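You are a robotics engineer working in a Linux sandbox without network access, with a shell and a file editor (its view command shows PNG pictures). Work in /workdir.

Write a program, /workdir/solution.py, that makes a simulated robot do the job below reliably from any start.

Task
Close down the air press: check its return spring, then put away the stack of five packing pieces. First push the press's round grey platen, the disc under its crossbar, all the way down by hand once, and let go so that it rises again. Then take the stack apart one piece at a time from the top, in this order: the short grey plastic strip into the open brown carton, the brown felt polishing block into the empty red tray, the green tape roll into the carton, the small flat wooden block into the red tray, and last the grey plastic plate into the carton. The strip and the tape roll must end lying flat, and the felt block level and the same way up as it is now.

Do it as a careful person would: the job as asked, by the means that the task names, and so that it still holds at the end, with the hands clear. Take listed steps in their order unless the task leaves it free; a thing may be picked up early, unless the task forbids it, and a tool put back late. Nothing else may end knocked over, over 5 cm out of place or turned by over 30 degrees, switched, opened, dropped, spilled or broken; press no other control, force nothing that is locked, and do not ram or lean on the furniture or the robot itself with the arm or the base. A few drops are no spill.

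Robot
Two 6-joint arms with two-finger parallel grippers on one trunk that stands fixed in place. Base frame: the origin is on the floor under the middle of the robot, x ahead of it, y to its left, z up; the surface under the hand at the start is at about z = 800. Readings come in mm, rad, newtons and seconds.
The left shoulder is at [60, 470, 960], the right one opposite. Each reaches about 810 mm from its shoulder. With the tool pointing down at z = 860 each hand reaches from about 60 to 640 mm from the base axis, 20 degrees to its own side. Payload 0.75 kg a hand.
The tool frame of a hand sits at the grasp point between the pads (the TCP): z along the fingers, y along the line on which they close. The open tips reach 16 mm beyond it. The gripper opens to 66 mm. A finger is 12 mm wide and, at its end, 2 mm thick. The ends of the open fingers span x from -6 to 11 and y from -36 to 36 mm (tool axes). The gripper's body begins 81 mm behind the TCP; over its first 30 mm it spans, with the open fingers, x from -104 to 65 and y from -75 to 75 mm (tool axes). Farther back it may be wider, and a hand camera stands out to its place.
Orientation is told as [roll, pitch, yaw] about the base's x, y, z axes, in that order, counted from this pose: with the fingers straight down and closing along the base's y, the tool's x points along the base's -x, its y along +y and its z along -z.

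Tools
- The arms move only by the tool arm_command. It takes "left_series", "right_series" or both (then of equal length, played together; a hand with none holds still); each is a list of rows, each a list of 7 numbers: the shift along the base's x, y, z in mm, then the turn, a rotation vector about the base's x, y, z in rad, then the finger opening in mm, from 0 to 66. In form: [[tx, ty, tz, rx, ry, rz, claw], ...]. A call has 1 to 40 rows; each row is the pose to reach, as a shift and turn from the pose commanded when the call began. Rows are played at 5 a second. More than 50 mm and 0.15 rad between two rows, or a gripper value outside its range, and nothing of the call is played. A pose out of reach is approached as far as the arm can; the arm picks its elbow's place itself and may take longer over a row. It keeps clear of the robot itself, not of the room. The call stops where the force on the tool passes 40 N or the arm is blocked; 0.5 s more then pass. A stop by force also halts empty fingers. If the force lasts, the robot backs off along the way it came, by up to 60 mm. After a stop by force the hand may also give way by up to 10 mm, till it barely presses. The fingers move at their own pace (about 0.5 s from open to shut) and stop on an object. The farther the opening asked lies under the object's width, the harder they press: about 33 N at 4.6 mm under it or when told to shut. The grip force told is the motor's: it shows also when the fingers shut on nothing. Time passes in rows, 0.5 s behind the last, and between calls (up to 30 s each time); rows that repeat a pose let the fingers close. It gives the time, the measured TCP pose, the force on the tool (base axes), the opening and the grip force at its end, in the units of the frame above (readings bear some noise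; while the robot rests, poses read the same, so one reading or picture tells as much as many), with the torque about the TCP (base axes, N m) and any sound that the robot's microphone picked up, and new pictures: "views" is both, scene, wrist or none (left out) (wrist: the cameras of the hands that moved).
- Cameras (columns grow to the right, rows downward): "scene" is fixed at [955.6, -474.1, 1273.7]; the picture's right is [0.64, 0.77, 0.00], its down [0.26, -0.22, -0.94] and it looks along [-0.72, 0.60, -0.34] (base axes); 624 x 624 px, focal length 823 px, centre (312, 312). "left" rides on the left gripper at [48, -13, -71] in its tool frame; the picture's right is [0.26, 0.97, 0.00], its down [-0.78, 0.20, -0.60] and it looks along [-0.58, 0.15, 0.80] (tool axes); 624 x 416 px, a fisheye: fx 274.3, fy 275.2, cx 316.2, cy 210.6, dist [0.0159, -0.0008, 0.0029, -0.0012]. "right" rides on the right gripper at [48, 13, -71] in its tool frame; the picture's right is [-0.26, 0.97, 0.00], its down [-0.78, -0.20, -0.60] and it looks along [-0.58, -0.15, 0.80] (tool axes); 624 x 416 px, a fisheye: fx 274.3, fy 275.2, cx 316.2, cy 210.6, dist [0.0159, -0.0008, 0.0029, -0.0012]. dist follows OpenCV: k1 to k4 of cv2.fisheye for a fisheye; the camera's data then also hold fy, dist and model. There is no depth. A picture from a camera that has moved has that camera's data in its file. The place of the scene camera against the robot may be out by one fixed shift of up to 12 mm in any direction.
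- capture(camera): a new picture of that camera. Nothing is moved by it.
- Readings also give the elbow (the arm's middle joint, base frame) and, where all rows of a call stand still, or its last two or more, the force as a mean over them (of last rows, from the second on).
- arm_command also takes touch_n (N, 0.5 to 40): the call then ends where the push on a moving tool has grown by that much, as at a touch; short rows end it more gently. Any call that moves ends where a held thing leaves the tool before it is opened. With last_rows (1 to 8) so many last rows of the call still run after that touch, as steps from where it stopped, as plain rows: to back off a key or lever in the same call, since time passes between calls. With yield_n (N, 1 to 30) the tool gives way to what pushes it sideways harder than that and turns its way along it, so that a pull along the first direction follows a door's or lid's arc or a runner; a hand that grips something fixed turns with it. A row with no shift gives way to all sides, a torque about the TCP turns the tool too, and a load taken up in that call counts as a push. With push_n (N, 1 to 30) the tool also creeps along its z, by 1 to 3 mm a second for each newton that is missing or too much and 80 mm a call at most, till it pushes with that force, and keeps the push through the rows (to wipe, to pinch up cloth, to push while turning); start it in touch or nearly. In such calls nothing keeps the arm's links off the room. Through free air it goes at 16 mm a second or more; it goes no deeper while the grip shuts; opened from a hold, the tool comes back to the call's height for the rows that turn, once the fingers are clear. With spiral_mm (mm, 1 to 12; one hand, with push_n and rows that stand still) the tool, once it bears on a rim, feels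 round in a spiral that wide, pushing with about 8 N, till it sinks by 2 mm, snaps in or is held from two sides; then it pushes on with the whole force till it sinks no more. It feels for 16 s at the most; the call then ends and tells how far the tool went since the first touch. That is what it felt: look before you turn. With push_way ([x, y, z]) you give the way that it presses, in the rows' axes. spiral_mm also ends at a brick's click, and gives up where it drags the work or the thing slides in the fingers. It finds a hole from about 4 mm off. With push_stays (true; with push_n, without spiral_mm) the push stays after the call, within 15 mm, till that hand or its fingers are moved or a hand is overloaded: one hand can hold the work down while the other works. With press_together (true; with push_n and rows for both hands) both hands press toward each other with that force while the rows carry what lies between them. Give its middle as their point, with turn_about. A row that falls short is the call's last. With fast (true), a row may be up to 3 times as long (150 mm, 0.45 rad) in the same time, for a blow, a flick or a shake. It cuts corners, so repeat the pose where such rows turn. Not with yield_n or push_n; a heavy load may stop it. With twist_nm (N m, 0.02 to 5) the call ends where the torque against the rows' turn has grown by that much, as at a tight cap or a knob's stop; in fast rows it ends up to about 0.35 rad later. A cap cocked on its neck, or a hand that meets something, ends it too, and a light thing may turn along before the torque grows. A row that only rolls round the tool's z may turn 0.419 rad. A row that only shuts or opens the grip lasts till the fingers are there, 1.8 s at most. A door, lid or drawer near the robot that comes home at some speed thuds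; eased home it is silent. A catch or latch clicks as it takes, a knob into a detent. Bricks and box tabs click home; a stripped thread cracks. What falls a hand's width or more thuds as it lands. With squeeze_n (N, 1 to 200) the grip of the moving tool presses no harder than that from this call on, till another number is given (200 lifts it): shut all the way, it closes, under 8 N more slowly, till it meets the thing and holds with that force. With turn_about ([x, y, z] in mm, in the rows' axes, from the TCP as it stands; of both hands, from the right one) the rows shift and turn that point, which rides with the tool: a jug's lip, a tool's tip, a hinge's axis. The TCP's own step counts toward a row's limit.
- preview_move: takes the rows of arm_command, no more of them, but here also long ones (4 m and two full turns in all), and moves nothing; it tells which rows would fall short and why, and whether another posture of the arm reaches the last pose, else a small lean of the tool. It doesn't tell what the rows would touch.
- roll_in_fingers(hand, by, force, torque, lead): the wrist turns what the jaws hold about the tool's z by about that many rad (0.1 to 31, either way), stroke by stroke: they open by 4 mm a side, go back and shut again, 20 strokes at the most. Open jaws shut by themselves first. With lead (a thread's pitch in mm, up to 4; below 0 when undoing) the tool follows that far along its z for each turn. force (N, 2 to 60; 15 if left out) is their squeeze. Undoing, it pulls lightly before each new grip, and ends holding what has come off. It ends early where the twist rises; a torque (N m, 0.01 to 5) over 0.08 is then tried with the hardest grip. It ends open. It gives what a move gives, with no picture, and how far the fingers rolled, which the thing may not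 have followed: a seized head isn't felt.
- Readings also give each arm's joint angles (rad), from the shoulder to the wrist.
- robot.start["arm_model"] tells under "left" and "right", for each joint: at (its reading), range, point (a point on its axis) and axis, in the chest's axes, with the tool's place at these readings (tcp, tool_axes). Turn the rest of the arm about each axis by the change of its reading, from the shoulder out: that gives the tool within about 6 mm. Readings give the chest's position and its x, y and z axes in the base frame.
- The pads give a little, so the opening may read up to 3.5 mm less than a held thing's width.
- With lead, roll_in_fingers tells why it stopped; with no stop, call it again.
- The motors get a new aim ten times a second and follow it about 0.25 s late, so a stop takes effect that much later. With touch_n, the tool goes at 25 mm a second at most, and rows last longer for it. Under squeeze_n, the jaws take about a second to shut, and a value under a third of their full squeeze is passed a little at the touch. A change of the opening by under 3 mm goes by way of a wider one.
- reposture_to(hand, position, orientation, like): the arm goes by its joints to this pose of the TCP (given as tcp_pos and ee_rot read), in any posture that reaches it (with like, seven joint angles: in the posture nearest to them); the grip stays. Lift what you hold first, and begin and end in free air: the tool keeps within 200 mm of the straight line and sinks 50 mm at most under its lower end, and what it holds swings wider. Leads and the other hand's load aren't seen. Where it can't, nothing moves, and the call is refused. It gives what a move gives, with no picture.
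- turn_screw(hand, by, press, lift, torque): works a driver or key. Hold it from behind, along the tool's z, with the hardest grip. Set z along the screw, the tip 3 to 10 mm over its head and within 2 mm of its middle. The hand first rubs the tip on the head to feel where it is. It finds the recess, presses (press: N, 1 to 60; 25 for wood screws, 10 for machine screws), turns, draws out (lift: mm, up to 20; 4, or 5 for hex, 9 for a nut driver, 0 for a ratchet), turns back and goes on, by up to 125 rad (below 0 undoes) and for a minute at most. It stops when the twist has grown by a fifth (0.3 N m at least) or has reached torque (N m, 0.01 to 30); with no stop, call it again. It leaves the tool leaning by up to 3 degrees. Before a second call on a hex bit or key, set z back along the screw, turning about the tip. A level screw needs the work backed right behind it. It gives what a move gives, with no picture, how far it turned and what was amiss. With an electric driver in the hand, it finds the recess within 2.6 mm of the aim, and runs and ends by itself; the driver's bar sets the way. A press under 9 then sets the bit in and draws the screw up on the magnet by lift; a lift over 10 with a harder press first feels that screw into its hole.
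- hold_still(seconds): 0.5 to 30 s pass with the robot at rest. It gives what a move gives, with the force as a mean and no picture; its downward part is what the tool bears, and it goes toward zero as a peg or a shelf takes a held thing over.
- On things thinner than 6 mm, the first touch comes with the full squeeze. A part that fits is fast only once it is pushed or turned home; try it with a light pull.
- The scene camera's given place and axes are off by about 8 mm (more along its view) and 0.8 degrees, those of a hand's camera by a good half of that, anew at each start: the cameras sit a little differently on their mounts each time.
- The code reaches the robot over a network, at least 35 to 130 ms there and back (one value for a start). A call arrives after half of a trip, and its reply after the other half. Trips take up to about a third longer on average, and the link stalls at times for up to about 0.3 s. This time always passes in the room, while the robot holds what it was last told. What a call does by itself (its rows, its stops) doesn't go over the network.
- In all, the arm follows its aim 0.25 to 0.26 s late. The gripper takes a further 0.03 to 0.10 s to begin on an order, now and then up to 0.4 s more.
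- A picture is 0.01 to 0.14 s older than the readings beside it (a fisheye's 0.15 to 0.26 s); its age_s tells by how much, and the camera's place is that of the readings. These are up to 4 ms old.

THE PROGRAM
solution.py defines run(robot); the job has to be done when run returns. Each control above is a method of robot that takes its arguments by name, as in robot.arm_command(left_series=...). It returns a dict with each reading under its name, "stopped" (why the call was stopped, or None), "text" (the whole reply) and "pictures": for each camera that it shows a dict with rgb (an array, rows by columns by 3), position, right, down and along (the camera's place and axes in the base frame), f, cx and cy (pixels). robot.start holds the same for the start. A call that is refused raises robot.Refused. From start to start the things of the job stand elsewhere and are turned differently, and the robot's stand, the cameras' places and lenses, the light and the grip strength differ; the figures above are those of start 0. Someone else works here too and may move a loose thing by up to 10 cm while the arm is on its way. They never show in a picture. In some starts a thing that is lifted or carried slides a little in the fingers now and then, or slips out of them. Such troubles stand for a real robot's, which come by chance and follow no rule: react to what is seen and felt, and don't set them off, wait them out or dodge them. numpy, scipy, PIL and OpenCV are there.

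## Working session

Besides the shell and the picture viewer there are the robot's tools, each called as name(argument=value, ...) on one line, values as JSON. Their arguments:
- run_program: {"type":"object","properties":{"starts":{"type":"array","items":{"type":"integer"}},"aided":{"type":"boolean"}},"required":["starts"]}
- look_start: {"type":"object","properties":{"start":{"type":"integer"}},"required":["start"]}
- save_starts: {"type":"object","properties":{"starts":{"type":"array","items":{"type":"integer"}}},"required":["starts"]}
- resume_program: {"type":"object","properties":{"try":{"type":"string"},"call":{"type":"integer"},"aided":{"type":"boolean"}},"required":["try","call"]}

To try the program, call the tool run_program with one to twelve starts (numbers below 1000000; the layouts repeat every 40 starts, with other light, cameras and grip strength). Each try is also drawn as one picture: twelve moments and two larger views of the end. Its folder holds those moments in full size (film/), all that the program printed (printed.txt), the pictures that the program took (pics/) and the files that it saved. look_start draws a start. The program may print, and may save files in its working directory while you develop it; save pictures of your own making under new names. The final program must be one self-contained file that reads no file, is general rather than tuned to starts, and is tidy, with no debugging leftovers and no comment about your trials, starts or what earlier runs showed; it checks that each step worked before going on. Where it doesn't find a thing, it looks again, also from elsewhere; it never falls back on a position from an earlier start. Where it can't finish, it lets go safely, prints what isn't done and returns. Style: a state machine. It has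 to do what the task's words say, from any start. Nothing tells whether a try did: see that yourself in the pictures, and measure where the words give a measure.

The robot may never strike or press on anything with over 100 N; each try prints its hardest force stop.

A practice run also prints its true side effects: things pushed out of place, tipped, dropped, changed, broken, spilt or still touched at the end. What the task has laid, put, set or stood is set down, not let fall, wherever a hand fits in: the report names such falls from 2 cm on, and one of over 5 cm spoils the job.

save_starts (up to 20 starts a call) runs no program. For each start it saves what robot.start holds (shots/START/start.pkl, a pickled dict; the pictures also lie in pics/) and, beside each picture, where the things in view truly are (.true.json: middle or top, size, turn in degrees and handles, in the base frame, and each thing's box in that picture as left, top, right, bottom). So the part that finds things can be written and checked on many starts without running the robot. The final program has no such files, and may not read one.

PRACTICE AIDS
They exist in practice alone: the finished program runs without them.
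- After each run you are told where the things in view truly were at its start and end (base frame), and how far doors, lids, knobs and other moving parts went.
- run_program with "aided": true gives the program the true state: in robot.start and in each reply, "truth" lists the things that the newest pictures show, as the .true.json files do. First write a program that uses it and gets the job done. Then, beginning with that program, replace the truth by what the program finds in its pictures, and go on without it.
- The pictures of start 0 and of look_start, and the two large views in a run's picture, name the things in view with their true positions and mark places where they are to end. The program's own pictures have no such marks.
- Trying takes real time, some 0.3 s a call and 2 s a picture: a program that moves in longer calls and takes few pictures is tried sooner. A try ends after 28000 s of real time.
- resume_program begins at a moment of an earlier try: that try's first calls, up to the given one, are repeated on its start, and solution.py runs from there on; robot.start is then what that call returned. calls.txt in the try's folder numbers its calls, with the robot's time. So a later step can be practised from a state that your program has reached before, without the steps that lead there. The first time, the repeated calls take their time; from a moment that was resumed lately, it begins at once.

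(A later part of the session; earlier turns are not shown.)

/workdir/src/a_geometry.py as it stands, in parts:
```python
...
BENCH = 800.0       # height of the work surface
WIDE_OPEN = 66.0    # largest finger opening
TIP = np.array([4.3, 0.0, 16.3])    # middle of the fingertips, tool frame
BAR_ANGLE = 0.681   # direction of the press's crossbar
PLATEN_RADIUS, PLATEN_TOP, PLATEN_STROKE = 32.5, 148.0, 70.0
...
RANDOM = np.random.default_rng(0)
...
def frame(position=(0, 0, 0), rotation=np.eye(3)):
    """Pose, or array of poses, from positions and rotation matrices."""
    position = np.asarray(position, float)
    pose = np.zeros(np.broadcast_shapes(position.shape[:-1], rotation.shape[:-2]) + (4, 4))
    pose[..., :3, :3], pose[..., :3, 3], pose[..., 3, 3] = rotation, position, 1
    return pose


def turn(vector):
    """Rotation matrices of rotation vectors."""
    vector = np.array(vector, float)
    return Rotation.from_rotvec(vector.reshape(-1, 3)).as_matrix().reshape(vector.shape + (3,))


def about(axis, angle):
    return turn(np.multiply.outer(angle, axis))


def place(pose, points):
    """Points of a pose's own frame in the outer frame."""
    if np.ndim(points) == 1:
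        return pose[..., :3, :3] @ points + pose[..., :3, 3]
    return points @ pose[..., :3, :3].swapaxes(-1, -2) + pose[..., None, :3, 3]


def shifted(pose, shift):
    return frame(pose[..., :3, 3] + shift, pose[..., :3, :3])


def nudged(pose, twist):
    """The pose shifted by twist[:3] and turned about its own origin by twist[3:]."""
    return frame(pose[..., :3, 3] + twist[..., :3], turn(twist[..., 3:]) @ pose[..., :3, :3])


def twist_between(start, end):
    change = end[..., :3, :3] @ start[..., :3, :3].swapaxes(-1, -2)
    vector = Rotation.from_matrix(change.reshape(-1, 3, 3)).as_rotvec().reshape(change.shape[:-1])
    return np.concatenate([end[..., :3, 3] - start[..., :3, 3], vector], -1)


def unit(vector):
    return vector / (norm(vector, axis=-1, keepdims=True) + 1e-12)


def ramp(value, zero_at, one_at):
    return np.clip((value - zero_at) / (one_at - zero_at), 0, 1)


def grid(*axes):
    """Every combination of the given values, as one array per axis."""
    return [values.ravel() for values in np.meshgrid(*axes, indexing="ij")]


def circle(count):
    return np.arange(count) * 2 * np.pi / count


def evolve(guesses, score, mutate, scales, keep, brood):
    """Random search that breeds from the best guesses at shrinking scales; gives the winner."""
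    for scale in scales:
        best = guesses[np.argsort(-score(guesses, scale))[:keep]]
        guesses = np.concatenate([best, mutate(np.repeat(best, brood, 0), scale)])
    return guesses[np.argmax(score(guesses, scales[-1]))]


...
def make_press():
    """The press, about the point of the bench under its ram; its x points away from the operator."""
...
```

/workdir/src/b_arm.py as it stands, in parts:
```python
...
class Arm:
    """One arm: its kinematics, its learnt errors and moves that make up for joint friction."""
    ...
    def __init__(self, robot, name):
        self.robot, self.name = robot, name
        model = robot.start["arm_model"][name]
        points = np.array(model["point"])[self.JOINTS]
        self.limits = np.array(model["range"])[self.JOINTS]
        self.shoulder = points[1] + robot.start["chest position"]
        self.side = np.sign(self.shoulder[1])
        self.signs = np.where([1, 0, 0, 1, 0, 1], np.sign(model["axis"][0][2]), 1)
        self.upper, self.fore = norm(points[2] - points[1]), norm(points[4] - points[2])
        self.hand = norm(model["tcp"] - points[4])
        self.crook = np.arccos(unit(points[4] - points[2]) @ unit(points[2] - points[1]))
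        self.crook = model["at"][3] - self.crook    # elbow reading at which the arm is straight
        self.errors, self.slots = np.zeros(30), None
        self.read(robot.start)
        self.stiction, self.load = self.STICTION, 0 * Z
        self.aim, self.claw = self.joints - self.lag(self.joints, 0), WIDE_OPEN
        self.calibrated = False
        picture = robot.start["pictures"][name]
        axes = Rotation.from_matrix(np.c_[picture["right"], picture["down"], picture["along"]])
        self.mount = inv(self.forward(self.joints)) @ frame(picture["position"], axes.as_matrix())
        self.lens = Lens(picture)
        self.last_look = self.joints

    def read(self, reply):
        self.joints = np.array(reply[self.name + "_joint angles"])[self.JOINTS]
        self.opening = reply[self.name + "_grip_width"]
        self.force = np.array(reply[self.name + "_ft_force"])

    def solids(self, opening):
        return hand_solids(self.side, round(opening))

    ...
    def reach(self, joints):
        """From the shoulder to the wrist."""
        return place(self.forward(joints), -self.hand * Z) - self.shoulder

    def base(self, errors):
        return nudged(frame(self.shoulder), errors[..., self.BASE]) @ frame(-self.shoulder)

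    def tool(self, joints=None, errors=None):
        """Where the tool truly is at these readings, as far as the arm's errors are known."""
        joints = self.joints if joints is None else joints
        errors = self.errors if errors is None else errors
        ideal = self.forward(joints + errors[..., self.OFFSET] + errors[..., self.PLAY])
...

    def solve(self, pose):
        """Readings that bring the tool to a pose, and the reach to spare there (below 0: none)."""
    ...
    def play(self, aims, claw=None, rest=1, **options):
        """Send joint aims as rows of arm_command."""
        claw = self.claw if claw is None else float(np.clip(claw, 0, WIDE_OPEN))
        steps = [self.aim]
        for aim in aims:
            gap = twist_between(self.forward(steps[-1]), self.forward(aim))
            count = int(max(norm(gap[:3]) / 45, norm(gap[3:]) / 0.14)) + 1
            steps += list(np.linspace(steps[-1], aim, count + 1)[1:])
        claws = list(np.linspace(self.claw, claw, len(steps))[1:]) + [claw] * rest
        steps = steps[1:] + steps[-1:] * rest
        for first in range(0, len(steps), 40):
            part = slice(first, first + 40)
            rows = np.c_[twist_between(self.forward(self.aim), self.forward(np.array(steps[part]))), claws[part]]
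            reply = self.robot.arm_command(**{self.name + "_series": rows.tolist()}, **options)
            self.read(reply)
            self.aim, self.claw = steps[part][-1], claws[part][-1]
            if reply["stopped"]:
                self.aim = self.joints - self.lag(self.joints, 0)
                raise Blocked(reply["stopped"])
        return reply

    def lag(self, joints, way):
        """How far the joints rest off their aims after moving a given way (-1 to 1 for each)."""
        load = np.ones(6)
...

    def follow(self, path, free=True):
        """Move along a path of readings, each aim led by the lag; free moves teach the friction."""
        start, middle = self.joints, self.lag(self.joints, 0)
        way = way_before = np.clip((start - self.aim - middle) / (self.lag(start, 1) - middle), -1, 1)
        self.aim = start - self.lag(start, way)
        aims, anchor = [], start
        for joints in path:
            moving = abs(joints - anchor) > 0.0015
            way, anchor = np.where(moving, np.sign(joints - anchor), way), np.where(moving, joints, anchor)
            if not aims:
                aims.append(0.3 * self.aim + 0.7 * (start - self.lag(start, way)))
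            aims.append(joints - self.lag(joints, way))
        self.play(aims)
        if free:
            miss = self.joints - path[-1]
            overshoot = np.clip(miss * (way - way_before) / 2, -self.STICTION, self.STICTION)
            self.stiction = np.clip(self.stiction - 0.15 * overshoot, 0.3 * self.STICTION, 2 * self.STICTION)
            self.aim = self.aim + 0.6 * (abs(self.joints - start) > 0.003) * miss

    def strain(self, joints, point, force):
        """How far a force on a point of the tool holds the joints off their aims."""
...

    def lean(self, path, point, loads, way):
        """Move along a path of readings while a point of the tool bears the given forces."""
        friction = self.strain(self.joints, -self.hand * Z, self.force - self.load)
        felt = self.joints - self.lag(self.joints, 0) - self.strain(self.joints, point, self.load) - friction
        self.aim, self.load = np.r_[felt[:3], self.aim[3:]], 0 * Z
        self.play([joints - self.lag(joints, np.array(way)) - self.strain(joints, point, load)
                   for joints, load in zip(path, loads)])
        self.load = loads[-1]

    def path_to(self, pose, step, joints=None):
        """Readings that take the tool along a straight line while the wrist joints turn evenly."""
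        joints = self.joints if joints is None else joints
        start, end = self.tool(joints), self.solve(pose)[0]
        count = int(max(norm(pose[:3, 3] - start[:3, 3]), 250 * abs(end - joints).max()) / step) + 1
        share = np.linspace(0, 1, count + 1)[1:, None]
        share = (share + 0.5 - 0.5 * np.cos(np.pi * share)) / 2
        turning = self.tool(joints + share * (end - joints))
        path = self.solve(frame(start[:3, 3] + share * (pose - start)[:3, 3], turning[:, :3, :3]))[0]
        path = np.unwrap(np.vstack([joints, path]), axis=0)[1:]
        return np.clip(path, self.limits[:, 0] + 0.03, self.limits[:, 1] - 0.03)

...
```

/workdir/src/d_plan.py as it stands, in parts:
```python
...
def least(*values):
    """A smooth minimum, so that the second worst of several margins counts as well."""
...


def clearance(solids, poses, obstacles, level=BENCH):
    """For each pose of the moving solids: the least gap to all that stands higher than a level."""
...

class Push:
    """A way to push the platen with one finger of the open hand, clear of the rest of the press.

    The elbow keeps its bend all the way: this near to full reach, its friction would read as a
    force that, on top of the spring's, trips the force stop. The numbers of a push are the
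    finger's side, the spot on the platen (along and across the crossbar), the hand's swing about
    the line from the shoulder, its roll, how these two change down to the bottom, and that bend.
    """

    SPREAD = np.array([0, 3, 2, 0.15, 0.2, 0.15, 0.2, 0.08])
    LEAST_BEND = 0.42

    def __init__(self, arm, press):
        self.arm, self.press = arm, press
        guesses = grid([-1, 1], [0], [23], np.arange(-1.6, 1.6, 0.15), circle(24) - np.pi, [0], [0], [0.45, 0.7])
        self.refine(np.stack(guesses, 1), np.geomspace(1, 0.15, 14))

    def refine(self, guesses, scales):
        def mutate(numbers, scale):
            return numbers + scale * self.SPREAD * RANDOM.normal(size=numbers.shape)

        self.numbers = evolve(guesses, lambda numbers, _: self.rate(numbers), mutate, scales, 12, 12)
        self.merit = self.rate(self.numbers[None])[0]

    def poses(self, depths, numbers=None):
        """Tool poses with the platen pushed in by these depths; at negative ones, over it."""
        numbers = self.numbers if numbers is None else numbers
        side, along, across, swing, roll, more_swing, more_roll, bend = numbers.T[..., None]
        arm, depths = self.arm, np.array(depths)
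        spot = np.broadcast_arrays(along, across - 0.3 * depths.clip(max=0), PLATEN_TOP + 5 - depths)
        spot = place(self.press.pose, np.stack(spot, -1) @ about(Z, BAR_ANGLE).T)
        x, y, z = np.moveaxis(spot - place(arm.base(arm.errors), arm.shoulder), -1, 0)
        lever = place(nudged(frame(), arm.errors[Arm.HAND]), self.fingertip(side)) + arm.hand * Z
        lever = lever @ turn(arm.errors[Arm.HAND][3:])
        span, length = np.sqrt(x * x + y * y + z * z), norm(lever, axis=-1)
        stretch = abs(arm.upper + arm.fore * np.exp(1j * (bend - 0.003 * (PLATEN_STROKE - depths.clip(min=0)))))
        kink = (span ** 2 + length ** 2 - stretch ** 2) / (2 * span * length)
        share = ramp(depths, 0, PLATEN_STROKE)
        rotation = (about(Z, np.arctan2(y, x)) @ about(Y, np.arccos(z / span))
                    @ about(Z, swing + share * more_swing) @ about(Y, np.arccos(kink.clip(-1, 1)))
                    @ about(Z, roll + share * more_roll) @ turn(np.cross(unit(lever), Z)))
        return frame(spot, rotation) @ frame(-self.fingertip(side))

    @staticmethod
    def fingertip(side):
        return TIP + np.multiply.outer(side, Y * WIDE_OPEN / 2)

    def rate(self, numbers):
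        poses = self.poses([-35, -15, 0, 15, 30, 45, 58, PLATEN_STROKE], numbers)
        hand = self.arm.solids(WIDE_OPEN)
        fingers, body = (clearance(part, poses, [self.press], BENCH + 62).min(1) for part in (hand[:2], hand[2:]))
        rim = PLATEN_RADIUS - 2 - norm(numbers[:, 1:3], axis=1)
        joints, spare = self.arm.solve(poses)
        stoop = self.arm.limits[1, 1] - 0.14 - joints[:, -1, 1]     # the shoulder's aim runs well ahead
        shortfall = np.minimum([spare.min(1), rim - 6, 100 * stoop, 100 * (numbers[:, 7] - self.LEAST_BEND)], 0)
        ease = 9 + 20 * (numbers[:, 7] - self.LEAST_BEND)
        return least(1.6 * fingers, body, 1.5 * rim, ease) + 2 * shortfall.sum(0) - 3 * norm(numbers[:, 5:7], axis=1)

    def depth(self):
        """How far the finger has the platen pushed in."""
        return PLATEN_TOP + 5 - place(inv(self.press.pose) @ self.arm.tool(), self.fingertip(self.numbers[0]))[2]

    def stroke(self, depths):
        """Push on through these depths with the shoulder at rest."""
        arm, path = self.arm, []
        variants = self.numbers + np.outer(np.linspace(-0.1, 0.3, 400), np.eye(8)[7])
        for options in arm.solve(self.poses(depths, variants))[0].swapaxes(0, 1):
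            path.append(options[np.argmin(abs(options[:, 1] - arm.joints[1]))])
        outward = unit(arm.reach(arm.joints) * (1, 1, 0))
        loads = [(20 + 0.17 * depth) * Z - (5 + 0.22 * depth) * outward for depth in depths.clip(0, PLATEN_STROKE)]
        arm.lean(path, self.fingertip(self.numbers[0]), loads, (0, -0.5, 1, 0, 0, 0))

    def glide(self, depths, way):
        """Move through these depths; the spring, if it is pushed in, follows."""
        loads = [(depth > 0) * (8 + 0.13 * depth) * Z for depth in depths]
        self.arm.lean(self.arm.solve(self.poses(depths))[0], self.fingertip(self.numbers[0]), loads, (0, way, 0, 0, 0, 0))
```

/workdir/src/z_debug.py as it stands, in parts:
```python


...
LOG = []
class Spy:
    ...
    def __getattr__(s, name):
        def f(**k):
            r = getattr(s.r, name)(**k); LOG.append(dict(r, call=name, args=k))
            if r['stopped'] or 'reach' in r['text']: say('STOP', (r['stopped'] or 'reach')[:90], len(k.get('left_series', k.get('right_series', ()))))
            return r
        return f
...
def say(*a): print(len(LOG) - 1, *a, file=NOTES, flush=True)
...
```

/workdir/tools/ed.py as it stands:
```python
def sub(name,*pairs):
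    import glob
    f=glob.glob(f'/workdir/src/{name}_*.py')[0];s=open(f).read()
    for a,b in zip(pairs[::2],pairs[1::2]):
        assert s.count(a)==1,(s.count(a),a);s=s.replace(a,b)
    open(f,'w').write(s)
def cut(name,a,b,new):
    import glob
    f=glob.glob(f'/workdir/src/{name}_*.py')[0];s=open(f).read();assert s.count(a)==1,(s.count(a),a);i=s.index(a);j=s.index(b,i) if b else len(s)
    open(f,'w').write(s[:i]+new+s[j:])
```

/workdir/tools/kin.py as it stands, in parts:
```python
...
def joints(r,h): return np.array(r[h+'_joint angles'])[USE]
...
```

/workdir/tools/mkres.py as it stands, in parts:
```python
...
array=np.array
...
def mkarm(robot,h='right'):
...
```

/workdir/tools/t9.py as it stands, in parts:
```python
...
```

View /workdir/runs/014_start9/film.png

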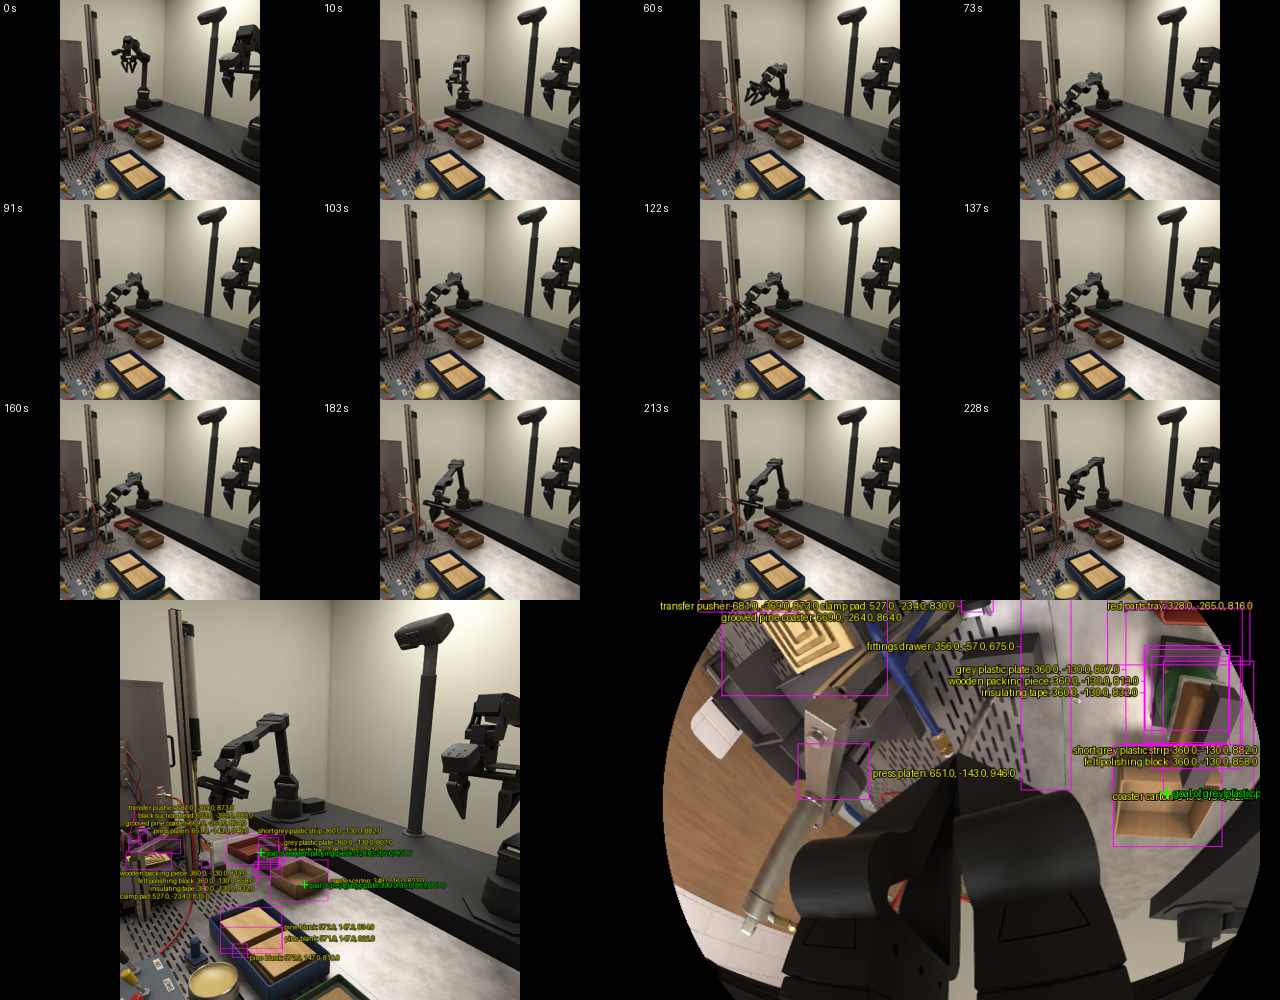

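```bash
cd /workdir && cat > tmp/e.py <<'EOF'
from ed import *
cut('d','class Push:',None,'''class Push:
    """A way to push the platen with one finger of the open hand, clear of the rest of the press.

    Only the waist and the wrist make the stroke. This near to full reach, the friction of a moving
    shoulder or elbow would read as a force that, on top of the spring's, trips the force stop.
    The numbers of a push are the finger's side, the spot on the platen (along and across the
    crossbar), the hand's swing at the bottom about the line from the shoulder, its roll there,
    how much more it is rolled at the top, and the elbow's bend.
    """

    SPREAD = np.array([0, 3, 2, 0.15, 0.2, 0.2, 0.08])
    LEAST_BEND = 0.35

    def __init__(self, arm, press):
        self.arm, self.press = arm, press
        guesses = grid([-1, 1], [0], [23], np.arange(-1.6, 1.6, 0.15), circle(24) - np.pi, [0], [0.45, 0.7])
        self.refine(np.stack(guesses, 1), np.geomspace(1, 0.15, 14))

    def refine(self, guesses, scales):
        def mutate(numbers, scale):
            return numbers + scale * self.SPREAD * RANDOM.normal(size=numbers.shape)

        self.numbers = evolve(guesses, lambda numbers, _: self.rate(numbers), mutate, scales, 12, 12)
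        self.merit = self.rate(self.numbers[None])[0]

    def poses(self, depths, numbers=None):
        """Tool poses with the platen pushed in by these depths; at negative ones, over it."""
        numbers = self.numbers if numbers is None else numbers
        side, along, across, swing, roll, more_roll, bend = numbers.T[..., None]
        arm, depths = self.arm, np.r_[PLATEN_STROKE, depths]
        spot = np.broadcast_arrays(along, across - 0.3 * depths.clip(max=0), PLATEN_TOP + 5 - depths)
        spot = place(self.press.pose, np.stack(spot, -1) @ about(Z, BAR_ANGLE).T)
        x, y, z = np.moveaxis(spot - place(arm.base(arm.errors), arm.shoulder), -1, 0)
        lever = place(nudged(frame(), arm.errors[Arm.HAND]), self.fingertip(side)) + arm.hand * Z
        lever = lever @ turn(arm.errors[Arm.HAND][3:])
        span, length = np.sqrt(x * x + y * y + z * z), norm(lever, axis=-1)
        stretch = abs(arm.upper + arm.fore * np.exp(1j * bend))
        slope = np.arccos(z / span)
        kink = np.arccos(np.clip((span ** 2 + length ** 2 - stretch ** 2) / (2 * span * length), -1, 0.999))
        middle, radius = z - length * np.cos(slope) * np.cos(kink), length * np.sin(slope) * np.sin(kink)
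        wrist = (middle + radius * np.cos(swing))[..., :1] - 0.8 * depths.clip(max=0)    # its height
        swing = np.sign(swing) * np.arccos(np.clip((wrist - middle) / radius, -1, 1))
        rotation = (about(Z, np.arctan2(y, x)) @ about(Y, slope) @ about(Z, swing) @ about(Y, kink)
                    @ about(Z, roll + more_roll * ramp(depths, PLATEN_STROKE, 0)) @ turn(np.cross(unit(lever), Z)))
        return (frame(spot, rotation) @ frame(-self.fingertip(side)))[..., 1:, :, :]

    @staticmethod
    def fingertip(side):
        return TIP + np.multiply.outer(side, Y * WIDE_OPEN / 2)

    def rate(self, numbers):
        poses = self.poses([-35, -15, 0, 15, 30, 45, 58, PLATEN_STROKE], numbers)
        hand = self.arm.solids(WIDE_OPEN)
        fingers, body = (clearance(part, poses, [self.press], BENCH + 62).min(1) for part in (hand[:2], hand[2:]))
        rim = PLATEN_RADIUS - 2 - norm(numbers[:, 1:3], axis=1)
        spare, slack = self.arm.solve(poses)[1].min(1), numbers[:, 6] - self.LEAST_BEND
        shortfall = np.minimum([spare, rim - 6, 100 * slack, 30 * (abs(numbers[:, 3]) - 0.55)], 0).sum(0)
        return least(1.6 * fingers, body, 1.5 * rim, 3 + 20 * slack) + 2 * shortfall - 2 * abs(numbers[:, 5])

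    def depth(self):
        """How far the finger has the platen pushed in."""
        return PLATEN_TOP + 5 - place(inv(self.press.pose) @ self.arm.tool(), self.fingertip(self.numbers[0]))[2]

    def travel(self, depths, forces, drag, **options):
        """Move through these depths, bearing these upward forces."""
        path = self.arm.solve(self.poses(depths))[0]
        self.arm.lean(path, self.fingertip(self.numbers[0]), np.outer(forces, Z), drag * Z, **options)
''')
cut('b','    def lean(','    def path_to','''    def lean(self, path, point, loads, drag, **options):
        """Move along a path of readings while a point of the tool bears the given forces.

        The motors are to give `drag` on top of those, for the friction of the joints.
        """
        def aim(joints, load, extra):
            return (joints - self.lag(joints, 0) - self.strain(joints, point, load)
                    - self.strain(joints, -self.hand * Z, extra))

        self.leanings += 1      # the force read tells the present aim, but only on average
        felt = aim(self.joints, self.load, self.force - self.load)
        self.aim = self.aim + (felt - self.aim) * (1, 1, 1, 0, 0, 0) / min(self.leanings, 5)
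        self.play([aim(joints, load, drag) for joints, load in zip(path, loads)], **options)
        self.load = loads[-1]

''')
sub('b','self.stiction, self.load = self.STICTION, 0 * Z','self.stiction, self.load, self.leanings = self.STICTION, 0 * Z, 0',
'''                self.aim = self.joints - self.lag(self.joints, 0)
''','''                self.aim, self.load, self.leanings = self.joints - self.lag(self.joints, 0), 0 * Z, 0
''','''        self.aim = start - self.lag(start, way)
''','''        self.aim, self.leanings = start - self.lag(start, way), 0
''')
EOF
PYTHONPATH=tools python tmp/e.py && python tools/t9.py
```

```text
left (651, -43) 8.4 [ 1.   4.  22.6] [  32. -151.  -21.   42.] tilt [94. 74.] head [-17. -24.] [(9.0, 0.0, 0.0), (9.3, 1.0, 0.0), (9.5, 1.0, 5.0), (10.0, 0.0, 4.0)] 4s
right (651, -43) 1.0 [-1.  -2.7 24.3] [-39.  59.   2.  20.] tilt [72. 54.] head [ 3. 13.] [(1.5, 4.0, 5.0), (1.6, 4.0, 0.0), (2.2, 4.0, 6.0), (4.3, 2.0, 6.0)] 4s
left (651, -93) 4.3 [-1.   2.7 24.1] [32. 22. -3. 25.] tilt [96. 78.] head [-27. -30.] [(6.9, 0.0, 5.0), (7.1, 4.0, 5.0), (7.8, 1.0, 4.0), (8.6, 2.0, 5.0)] 3s
right (651, -93) 6.3 [-1.   2.5 22.9] [-39.  35.   6.  32.] tilt [67. 48.] head [-4.  8.] [(7.0, 0.0, 0.0), (8.2, 4.0, 5.0), (8.4, 6.0, 5.0), (8.7, 4.0, 0.0)] 4s
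right (651, -143) 10.0 [-1.  -0.3 21.6] [-40.  33.   5.  44.] tilt [66. 47.] head [-10.   1.] [(9.8, 0.0, 0.0), (11.7, 2.0, 5.0), (11.8, 4.0, 5.0), (11.8, 5.0, 5.0)] 4s
right (701, -143) 5.6 [-1.   1.8 24. ] [-35.  32.   0.  30.] tilt [67. 49.] head [-5.  8.] [(6.6, 0.0, 0.0), (7.2, 4.0, 5.0), (7.2, 6.0, 5.0), (7.9, 4.0, 0.0)] 4s
right (701, -93) 0.6 [-1.  -4.4 24.1] [-35.  53.  -4.  20.] tilt [70. 54.] head [ 1. 13.] [(1.2, 4.0, 0.0), (1.3, 4.0, 5.0), (1.8, 4.0, 6.0), (3.5, 2.0, 6.0)] 4s
right (751, -193) 3.3 [-1.   7.4 23.1] [-32.  28.   0.  23.] tilt [69. 52.] head [-5. 10.] [(5.1, 0.0, 0.0), (5.1, 4.0, 5.0), (5.7, 5.0, 5.0), (5.7, 6.0, 5.0)] 3s
```

```bash
cd /workdir && cat > tools/mkres2.py <<'EOF'
import sys,pickle,subprocess,numpy as np
run,f=sys.argv[1:3]
st=pickle.load(open(f'/workdir/runs/{run}/state.pkl','rb'))
st=[x.tolist() if hasattr(x,'tolist') else x for x in st]
open('/workdir/tmp/_e.py','w').write(f'ST={st!r}\n'+open(f).read())
subprocess.run(['python','/workdir/tools/mkres.py',run,'/workdir/tmp/_e.py'])
EOF
cat > tmp/exp11.py <<'EOF'
def run(robot):
    a=mkarm(robot,ST[1]);a.errors,a.aim,a.stiction=map(np.array,ST[2:5]);press=make_press();press.pose=np.array(ST[5])
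    p=Push(a,press);say(p.merit,p.numbers*[1,1,1,57,57,57,100])
    def info():
        u=unit(a.reach(a.joints));t=unit(np.cross(Z,u));d=p.depth();tip=frame(p.fingertip(p.numbers[0]))
        return 'depth %.1f'%d,'off',twist_between(p.poses([d])[0]@tip,a.tool()@tip)*[1,1,1,57,57,57],'sh %.3f bend %.3f'%(a.joints[1],a.joints[2]-a.crook),'F',np.array([u,t,np.cross(u,t)])@a.force,'|%.0f|'%norm(a.force),'t %.1f'%LOG[-1]['time']
    def do(f,*x,**k):
        try: f(*x,**k);ok=True
        except Blocked: ok=False;say(*info());a.play([a.aim])
        say(*info());return ok
    do(a.move,shifted(a.tool(),30*Z),10);do(a.move,p.poses([-30])[0],10)
    down=lambda d:20+.17*np.minimum(d,70);up=lambda d:(d>0)*(8+.13*d)
    for mode in range(3):
        for d in(-20,-12,-6,-2): do(p.travel,[d],[0],4)
        do(p.travel,[0],[10],0)
        d=np.array([1,18,36,54,72.]) if mode<2 else np.linspace(1,72,12)
        ok=do(p.travel,d,down(d),-5,**({'touch_n':40} if mode<2 else {}))
        for d in (76,80):
            ok=ok and do(p.travel,[d],[down(d)],-5)
        d=np.arange(p.depth(),-25,-8);do(p.travel,d,up(d),-3)
EOF
python tools/mkres2.py 020_start1 tmp/exp11.py
```

```text
(no output)
```

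resume_program(try="020_start1", call=17)

```text
start 1: the program ran to its end; ended at 115 s after 28 calls; force stops 3, the hardest at 46 N; side effects: none; picture: runs/021_start1/film.png
truly, at the start (base frame, mm): press platen middle [651.0, -93.0, 946.0], slid to -0.0 (shut 0.0, open 70.0); short grey plastic strip middle [360.0, -80.0, 882.0], turned -90.0 degrees; coaster carton middle [348.0, 107.0, 822.0], turned -8.0 degrees; felt polishing block middle [360.0, -80.0, 858.0], turned -90.0 degrees; red parts tray middle [295.0, -250.0, 816.0], turned -178.0 degrees; insulating tape middle [360.0, -80.0, 832.0], turned -90.0 degrees; wooden packing piece middle [360.0, -80.0, 819.0], turned -90.0 degrees; grey plastic plate middle [360.0, -80.0, 807.0], turned -90.0 degrees; clamp pad middle [527.0, -184.0, 830.0], slid to -0.0 (shut 0.0, open 30.0); pine blank middle [572.0, 197.0, 834.0], turned -88.0 degrees; pine blank middle [571.0, 197.0, 822.0], turned -88.0 degrees; pine blank middle [572.0, 197.0, 810.0], turned -90.0 degrees; black suction head middle [653.0, -345.0, 885.0], turned -90.0 degrees; blue parts box middle [570.0, 255.0, 822.0], turned -90.0 degrees; grooved pine coaster middle [669.0, -214.0, 864.0], turned -90.0 degrees
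truly, at the end (base frame, mm): press platen middle [651.0, -93.0, 946.0], slid to -0.0 (shut 0.0, open 70.0); short grey plastic strip middle [360.0, -80.0, 882.0], turned -90.0 degrees; coaster carton middle [348.0, 107.0, 822.0], turned -8.0 degrees; felt polishing block middle [360.0, -80.0, 858.0], turned -90.0 degrees; red parts tray middle [295.0, -250.0, 816.0], turned -178.0 degrees; insulating tape middle [360.0, -80.0, 832.0], turned -90.0 degrees; wooden packing piece middle [360.0, -80.0, 819.0], turned -90.0 degrees; grey plastic plate middle [360.0, -80.0, 807.0], turned -90.0 degrees; grooved pine coaster middle [669.0, -214.0, 864.0], turned -90.0 degrees; clamp pad middle [527.0, -184.0, 830.0], slid to -0.0 (shut 0.0, open 30.0); pine blank middle [572.0, 197.0, 834.0], turned -88.0 degrees; pine blank middle [571.0, 197.0, 822.0], turned -88.0 degrees; pine blank middle [572.0, 197.0, 810.0], turned -90.0 degrees; blue glue dauber middle [690.0, 195.0, 826.0], turned -80.0 degrees; thin grey plastic shim middle [898.0, -25.0, 857.0], turned -90.0 degrees; transfer pusher middle [681.0, -319.0, 873.0], slid to -0.0 (shut 0.0, open 122.0)
truly, parts that move: press platen slides from 0 (shut) to 70 (open) mm: -0 at the start, -0 to 70 on the way, -0 at the end; clamp pad slides from 0 (shut) to 30 (open) mm: -0 at the start, -0 to -0 on the way, -0 at the end; fittings drawer slides from 0 (shut) to 340 (open) mm: 0 at the start, 0 to 0 on the way, 0 at the end; transfer pusher slides from 0 (shut) to 122 (open) mm: -0 at the start, -0 to -0 on the way, -0 at the end
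```

```bash
cd /workdir && cat $(ls -d runs/* | tail -1)/notes.txt
```

```text
0 6.5028996882164085 [ -1.   -0.7  24.1 -38.5  37.    1.2  56.8]
1 depth -29.2 off [ 11.8 -10.7   0.    9.   14.9  -2.8] sh 1.098 bend 0.075 F [-2.1 -1.4 -5.7] |6| t 71.5
2 depth -25.9 off [ 2.1 -1.9  0.   0.  -0.1 -0.2] sh 0.951 bend 0.561 F [32.7 -0.6 -9.1] |34| t 75.1
3 depth -18.4 off [-0.9 -0.6  0.   0.3  0.2  0.1] sh 0.949 bend 0.581 F [-5.4 -0.8  3.9] |7| t 76.1
4 depth -11.6 off [-1.8 -1.3  0.   0.2 -0.2  0.1] sh 0.953 bend 0.596 F [-9.8  1.3  5. ] |11| t 77.2
5 depth -4.6 off [-2.1  1.9 -0.   0.2 -0.   0.4] sh 0.969 bend 0.582 F [-27.5   0.2   4.6] |28| t 78.2
6 depth -1.2 off [-2.   1.5 -0.   0.3 -0.1  0.3] sh 0.974 bend 0.582 F [-13.3   0.4   5.5] |14| t 79.1
7 depth -0.0 off [-2.2  1.8 -0.   0.2 -0.1  0.4] sh 0.976 bend 0.582 F [ 3.4 -0.3 12. ] |12| t 80.1
8 STOP stopped in row 4 (right hand): the force on the tool passed its limit at 40 N (the reading 6
8 depth 28.0 off [-0.5  1.2 -0.   1.3  1.1  0.5] sh 0.972 bend 0.574 F [-8.6  0.7  4.5] |10| t 83.9
9 depth 25.7 off [-0.2  1.7 -0.   1.7  1.4  0.6] sh 0.972 bend 0.570 F [-6.5  1.8  3.9] |8| t 84.9
10 depth -10.4 off [-5.1  8.5 -0.   0.5  0.2  0.9] sh 0.970 bend 0.561 F [ 0.8 -0.1 -6.9] |7| t 87.1
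11 depth -7.5 off [-5.3  7.1 -0.   0.3  0.1  0.8] sh 0.970 bend 0.570 F [20.8  0.1 -3.6] |21| t 88.2
12 depth -7.5 off [-4.1  5.4 -0.   0.3  0.1  0.6] sh 0.970 bend 0.570 F [-2.3  0.5  2.5] |3| t 89.1
13 depth -4.5 off [-2.3  2.8 -0.   0.6  0.3  0.5] sh 0.970 bend 0.575 F [8.9 1.2 1.8] |9| t 90.1
14 depth 0.3 off [-3.2  3.8 -0.   0.1  0.1  0.7] sh 0.976 bend 0.579 F [-26.6  -0.1   5. ] |27| t 91.1
15 depth 1.0 off [-2.4  2.8 -0.  -0.2  0.1  0.7] sh 0.976 bend 0.581 F [-4.8 -2.2 12.5] |14| t 92.1
16 depth 69.4 off [-3.3  0.7 -0.   1.7  1.8 -0.3] sh 0.972 bend 0.570 F [22.5 -1.9 30.6] |38| t 97.9
17 depth 71.6 off [-2.9  0.  -0.   1.9  2.1 -0.3] sh 0.972 bend 0.568 F [-6.1 -2.  33. ] |34| t 98.9
18 STOP stopped in row 2 (right hand): the force on the tool passed its limit at 46 N (the reading 2
18 depth 63.6 off [-1.6  1.8 -0.   5.3  4.3 -0.2] sh 0.963 bend 0.561 F [-10.2   3.2   8.4] |14| t 100.0
19 depth 56.4 off [-1.1  2.8 -0.   7.6  5.9 -0.1] sh 0.955 bend 0.558 F [-9.6  0.7  8.6] |13| t 100.9
20 depth -16.4 off [ 0.9  2.4 -0.   0.8  0.3  0.8] sh 0.956 bend 0.570 F [ 7.7 -0.6 -8.1] |11| t 103.9
21 depth -15.6 off [ 0.2  3.  -0.   0.7  0.3  0.9] sh 0.956 bend 0.572 F [14.2 -1.  -0.8] |14| t 104.9
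22 depth -15.1 off [ 0.5  2.2 -0.   0.6  0.2  0.8] sh 0.956 bend 0.575 F [-10.3  -0.3   4.1] |11| t 105.9
23 depth -5.1 off [-0.7  3.6 -0.   0.6  0.3  0.8] sh 0.972 bend 0.570 F [-27.2  -0.5   5. ] |28| t 106.9
24 depth -2.3 off [-0.1  2.2 -0.   0.6  0.6  0.7] sh 0.974 bend 0.570 F [-13.9   1.    4.3] |15| t 107.9
25 depth 0.9 off [-0.8  2.9 -0.   0.2  0.5  0.9] sh 0.976 bend 0.575 F [ 6.1  1.  13.9] |15| t 108.9
26 STOP stopped in row 12 (right hand): the force on the tool passed its limit at 40 N (the readin 13
26 depth 51.4 off [ 0.5  1.9 -0.   2.4  2.1  1.1] sh 0.967 bend 0.574 F [-9.9  3.3  5.5] |12| t 111.8
27 depth 44.3 off [ 1.8  2.4 -0.   4.5  3.4  1.1] sh 0.960 bend 0.570 F [-8.6  1.5  6.2] |11| t 112.8
28 depth -11.7 off [-2.6  6.9 -0.   0.8  0.4  0.8] sh 0.970 bend 0.554 F [20.8 -1.3 -8. ] |22| t 115.4
```

```bash
cd /workdir && cat > tmp/e.py <<'EOF'
from ed import *
sub('d','''        stretch = abs(arm.upper + arm.fore * np.exp(1j * bend))
''','''        flex = self.FLEX * (1 - abs(depths) / PLATEN_STROKE)
        stretch = abs(arm.upper + arm.fore * np.exp(1j * (bend + flex)))
''','''[..., :1] - 0.8 * depths.clip(max=0)    # its height''','''[..., :1] - arm.fore * flex - 0.6 * depths.clip(max=0)''',
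'''    LEAST_BEND = 0.35
''','''    LEAST_BEND = 0.35
    FLEX = 0.07     # by so much the elbow straightens in the stroke, so that its friction helps
''')
sub('b','''aim(joints, load, drag) for joints, load in zip(path, loads)]''','''aim(*row) for row in zip(path, loads, np.broadcast_to(drag, loads.shape))]''')
sub('d','np.outer(forces, Z), drag * Z,','np.outer(forces, Z), np.outer(drag, Z),')
EOF
PYTHONPATH=tools python tmp/e.py && python tools/t9.py
python - <<'EOF'
s=open('/workdir/tmp/exp11.py').read()
s=s[:s.index('    def do(')]+'''    def do(f,*x,quiet=False,**k):
        try: f(*x,**k);ok=True
        except Blocked: ok=False
        if not quiet: say(*info())
        return ok
    do(a.move,shifted(a.tool(),30*Z),10);do(a.move,p.poses([-30])[0],10);do(a.move,p.poses([-30])[0],10)
    down=lambda d:20+.17*np.minimum(d,70);up=lambda d:(d>0)*(8+.13*d)
    for mode in range(6):
        for d in(-12,-3): do(p.travel,[d],[0],4,quiet=True)
        do(p.travel,[0],[10],0)
        for i in range(8):
            d=np.linspace(p.depth(),74,int((74-p.depth())/19)+2)[1:]
            if do(p.travel,d,down(d),-7,touch_n=40): break
        d=np.arange(p.depth()-3,-25,-8);do(p.travel,d,up(d),np.where(d>0,3,-7),quiet=True)
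'''
open('/workdir/tmp/exp11.py','w').write(s)
EOF
sed -i "s/(r\['stopped'\] or 'reach')\[:90\]/(r['stopped'] or 'reach')[:80].replace('the force on the tool passed its limit','F')/" src/z_debug.py
python tools/mkres2.py 020_start3 tmp/exp11.py
```

```text
left (651, -43) 8.4 [ 1.   5.  22.7] [  32. -152.  -17.   42.] tilt [100.  74.] head [-24. -24.] [(4.9, 0.0, 4.0), (9.1, 0.0, 0.0), (9.5, 1.0, 0.0), (10.0, 1.0, 5.0)] 3s
right (651, -43) 0.8 [-1.  -4.  23.9] [-39.  60.   4.  21.] tilt [77. 54.] head [ 2. 13.] [(1.3, 4.0, 6.0), (1.4, 4.0, 0.0), (1.4, 4.0, 5.0), (3.5, 2.0, 6.0)] 4s
left (651, -93) 4.4 [-1.   1.7 24.3] [32. 24.  0. 25.] tilt [100.  78.] head [-34. -30.] [(6.0, 0.0, 5.0), (7.6, 4.0, 5.0), (8.6, 2.0, 5.0), (10.3, 1.0, 0.0)] 3s
right (651, -93) 6.0 [-1.   0.  23.9] [-39.  40.   6.  32.] tilt [73. 48.] head [-4.  8.] [(6.1, 0.0, 0.0), (8.1, 4.0, 5.0), (8.2, 4.0, 0.0), (9.3, 6.0, 5.0)] 4s
right (651, -143) 9.8 [-1.   4.4 21.3] [-41.  34.   9.  43.] tilt [73. 48.] head [-8.  2.] [(9.3, 0.0, 0.0), (12.1, 5.0, 5.0), (12.2, 6.0, 5.0), (12.7, 0.0, 4.0)] 4s
right (701, -143) 5.4 [-1.   2.8 24. ] [-35.  36.   4.  29.] tilt [73. 50.] head [-6.  8.] [(5.9, 0.0, 0.0), (7.7, 4.0, 5.0), (7.8, 4.0, 0.0), (7.9, 6.0, 5.0)] 4s
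right (701, -93) 0.6 [-1.  10.4 21.9] [-35.  59.  -2.  20.] tilt [79. 59.] head [ 4. 16.] [(1.3, 4.0, 6.0), (1.7, 4.0, 0.0), (1.8, 4.0, 5.0), (2.0, 5.0, 5.0)] 4s
right (751, -193) 3.0 [-1.   2.6 23.7] [-32.  30.   3.  22.] tilt [73. 51.] head [-8.  9.] [(4.9, 4.0, 5.0), (4.9, 6.0, 5.0), (5.9, 0.0, 0.0), (7.4, 4.0, 0.0)] 4s
```

resume_program(try="020_start3", call=17)

```text
start 3: the program ran to its end; ended at 341 s after 75 calls; force stops 42, the hardest at 49 N; side effects: press ram is still touched; picture: runs/022_start3/film.png
truly, at the start (base frame, mm): press platen middle [701.0, -93.0, 946.0], slid to -0.0 (shut 0.0, open 70.0); short grey plastic strip middle [410.0, -80.0, 882.0], turned -90.0 degrees; coaster carton middle [466.0, 76.0, 822.0], turned -171.0 degrees; felt polishing block middle [410.0, -80.0, 858.0], turned -90.0 degrees; red parts tray middle [349.0, -269.0, 816.0], turned 163.0 degrees; insulating tape middle [410.0, -80.0, 832.0], turned -90.0 degrees; wooden packing piece middle [410.0, -80.0, 819.0], turned -90.0 degrees; grey plastic plate middle [410.0, -80.0, 807.0], turned -90.0 degrees; clamp pad middle [577.0, -184.0, 830.0], slid to -0.0 (shut 0.0, open 30.0); pine blank middle [622.0, 197.0, 834.0], turned -88.0 degrees
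truly, at the end (base frame, mm): press platen middle [701.0, -93.0, 946.0], slid to -0.0 (shut 0.0, open 70.0); short grey plastic strip middle [410.0, -80.0, 882.0], turned -90.0 degrees; coaster carton middle [466.0, 76.0, 822.0], turned -171.0 degrees; felt polishing block middle [410.0, -80.0, 858.0], turned -90.0 degrees; red parts tray middle [349.0, -269.0, 816.0], turned 163.0 degrees; insulating tape middle [410.0, -80.0, 832.0], turned -90.0 degrees; wooden packing piece middle [410.0, -80.0, 819.0], turned -90.0 degrees; grey plastic plate middle [410.0, -80.0, 807.0], turned -90.0 degrees; grooved pine coaster middle [719.0, -214.0, 864.0], turned -90.0 degrees; transfer pusher middle [731.0, -319.0, 873.0], slid to -0.0 (shut 0.0, open 122.0); black suction head middle [703.0, -345.0, 885.0], turned -90.0 degrees; pine blank middle [622.0, 197.0, 834.0], turned -88.0 degrees; pine blank middle [621.0, 197.0, 822.0], turned -88.0 degrees; thin grey plastic shim middle [948.0, -25.0, 857.0], turned -90.0 degrees; blue glue dauber middle [740.0, 195.0, 826.0], turned -80.0 degrees; pine blank middle [622.0, 197.0, 810.0], turned -90.0 degrees
truly, parts that move: press platen slides from 0 (shut) to 70 (open) mm: -0 at the start, -0 to 58.5 on the way, -0 at the end; clamp pad slides from 0 (shut) to 30 (open) mm: -0 at the start, -0 to -0 on the way, -0 at the end; fittings drawer slides from 0 (shut) to 340 (open) mm: 0 at the start, 0 to 0 on the way, 0 at the end; transfer pusher slides from 0 (shut) to 122 (open) mm: -0 at the start, -0 to -0 on the way, -0 at the end
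```

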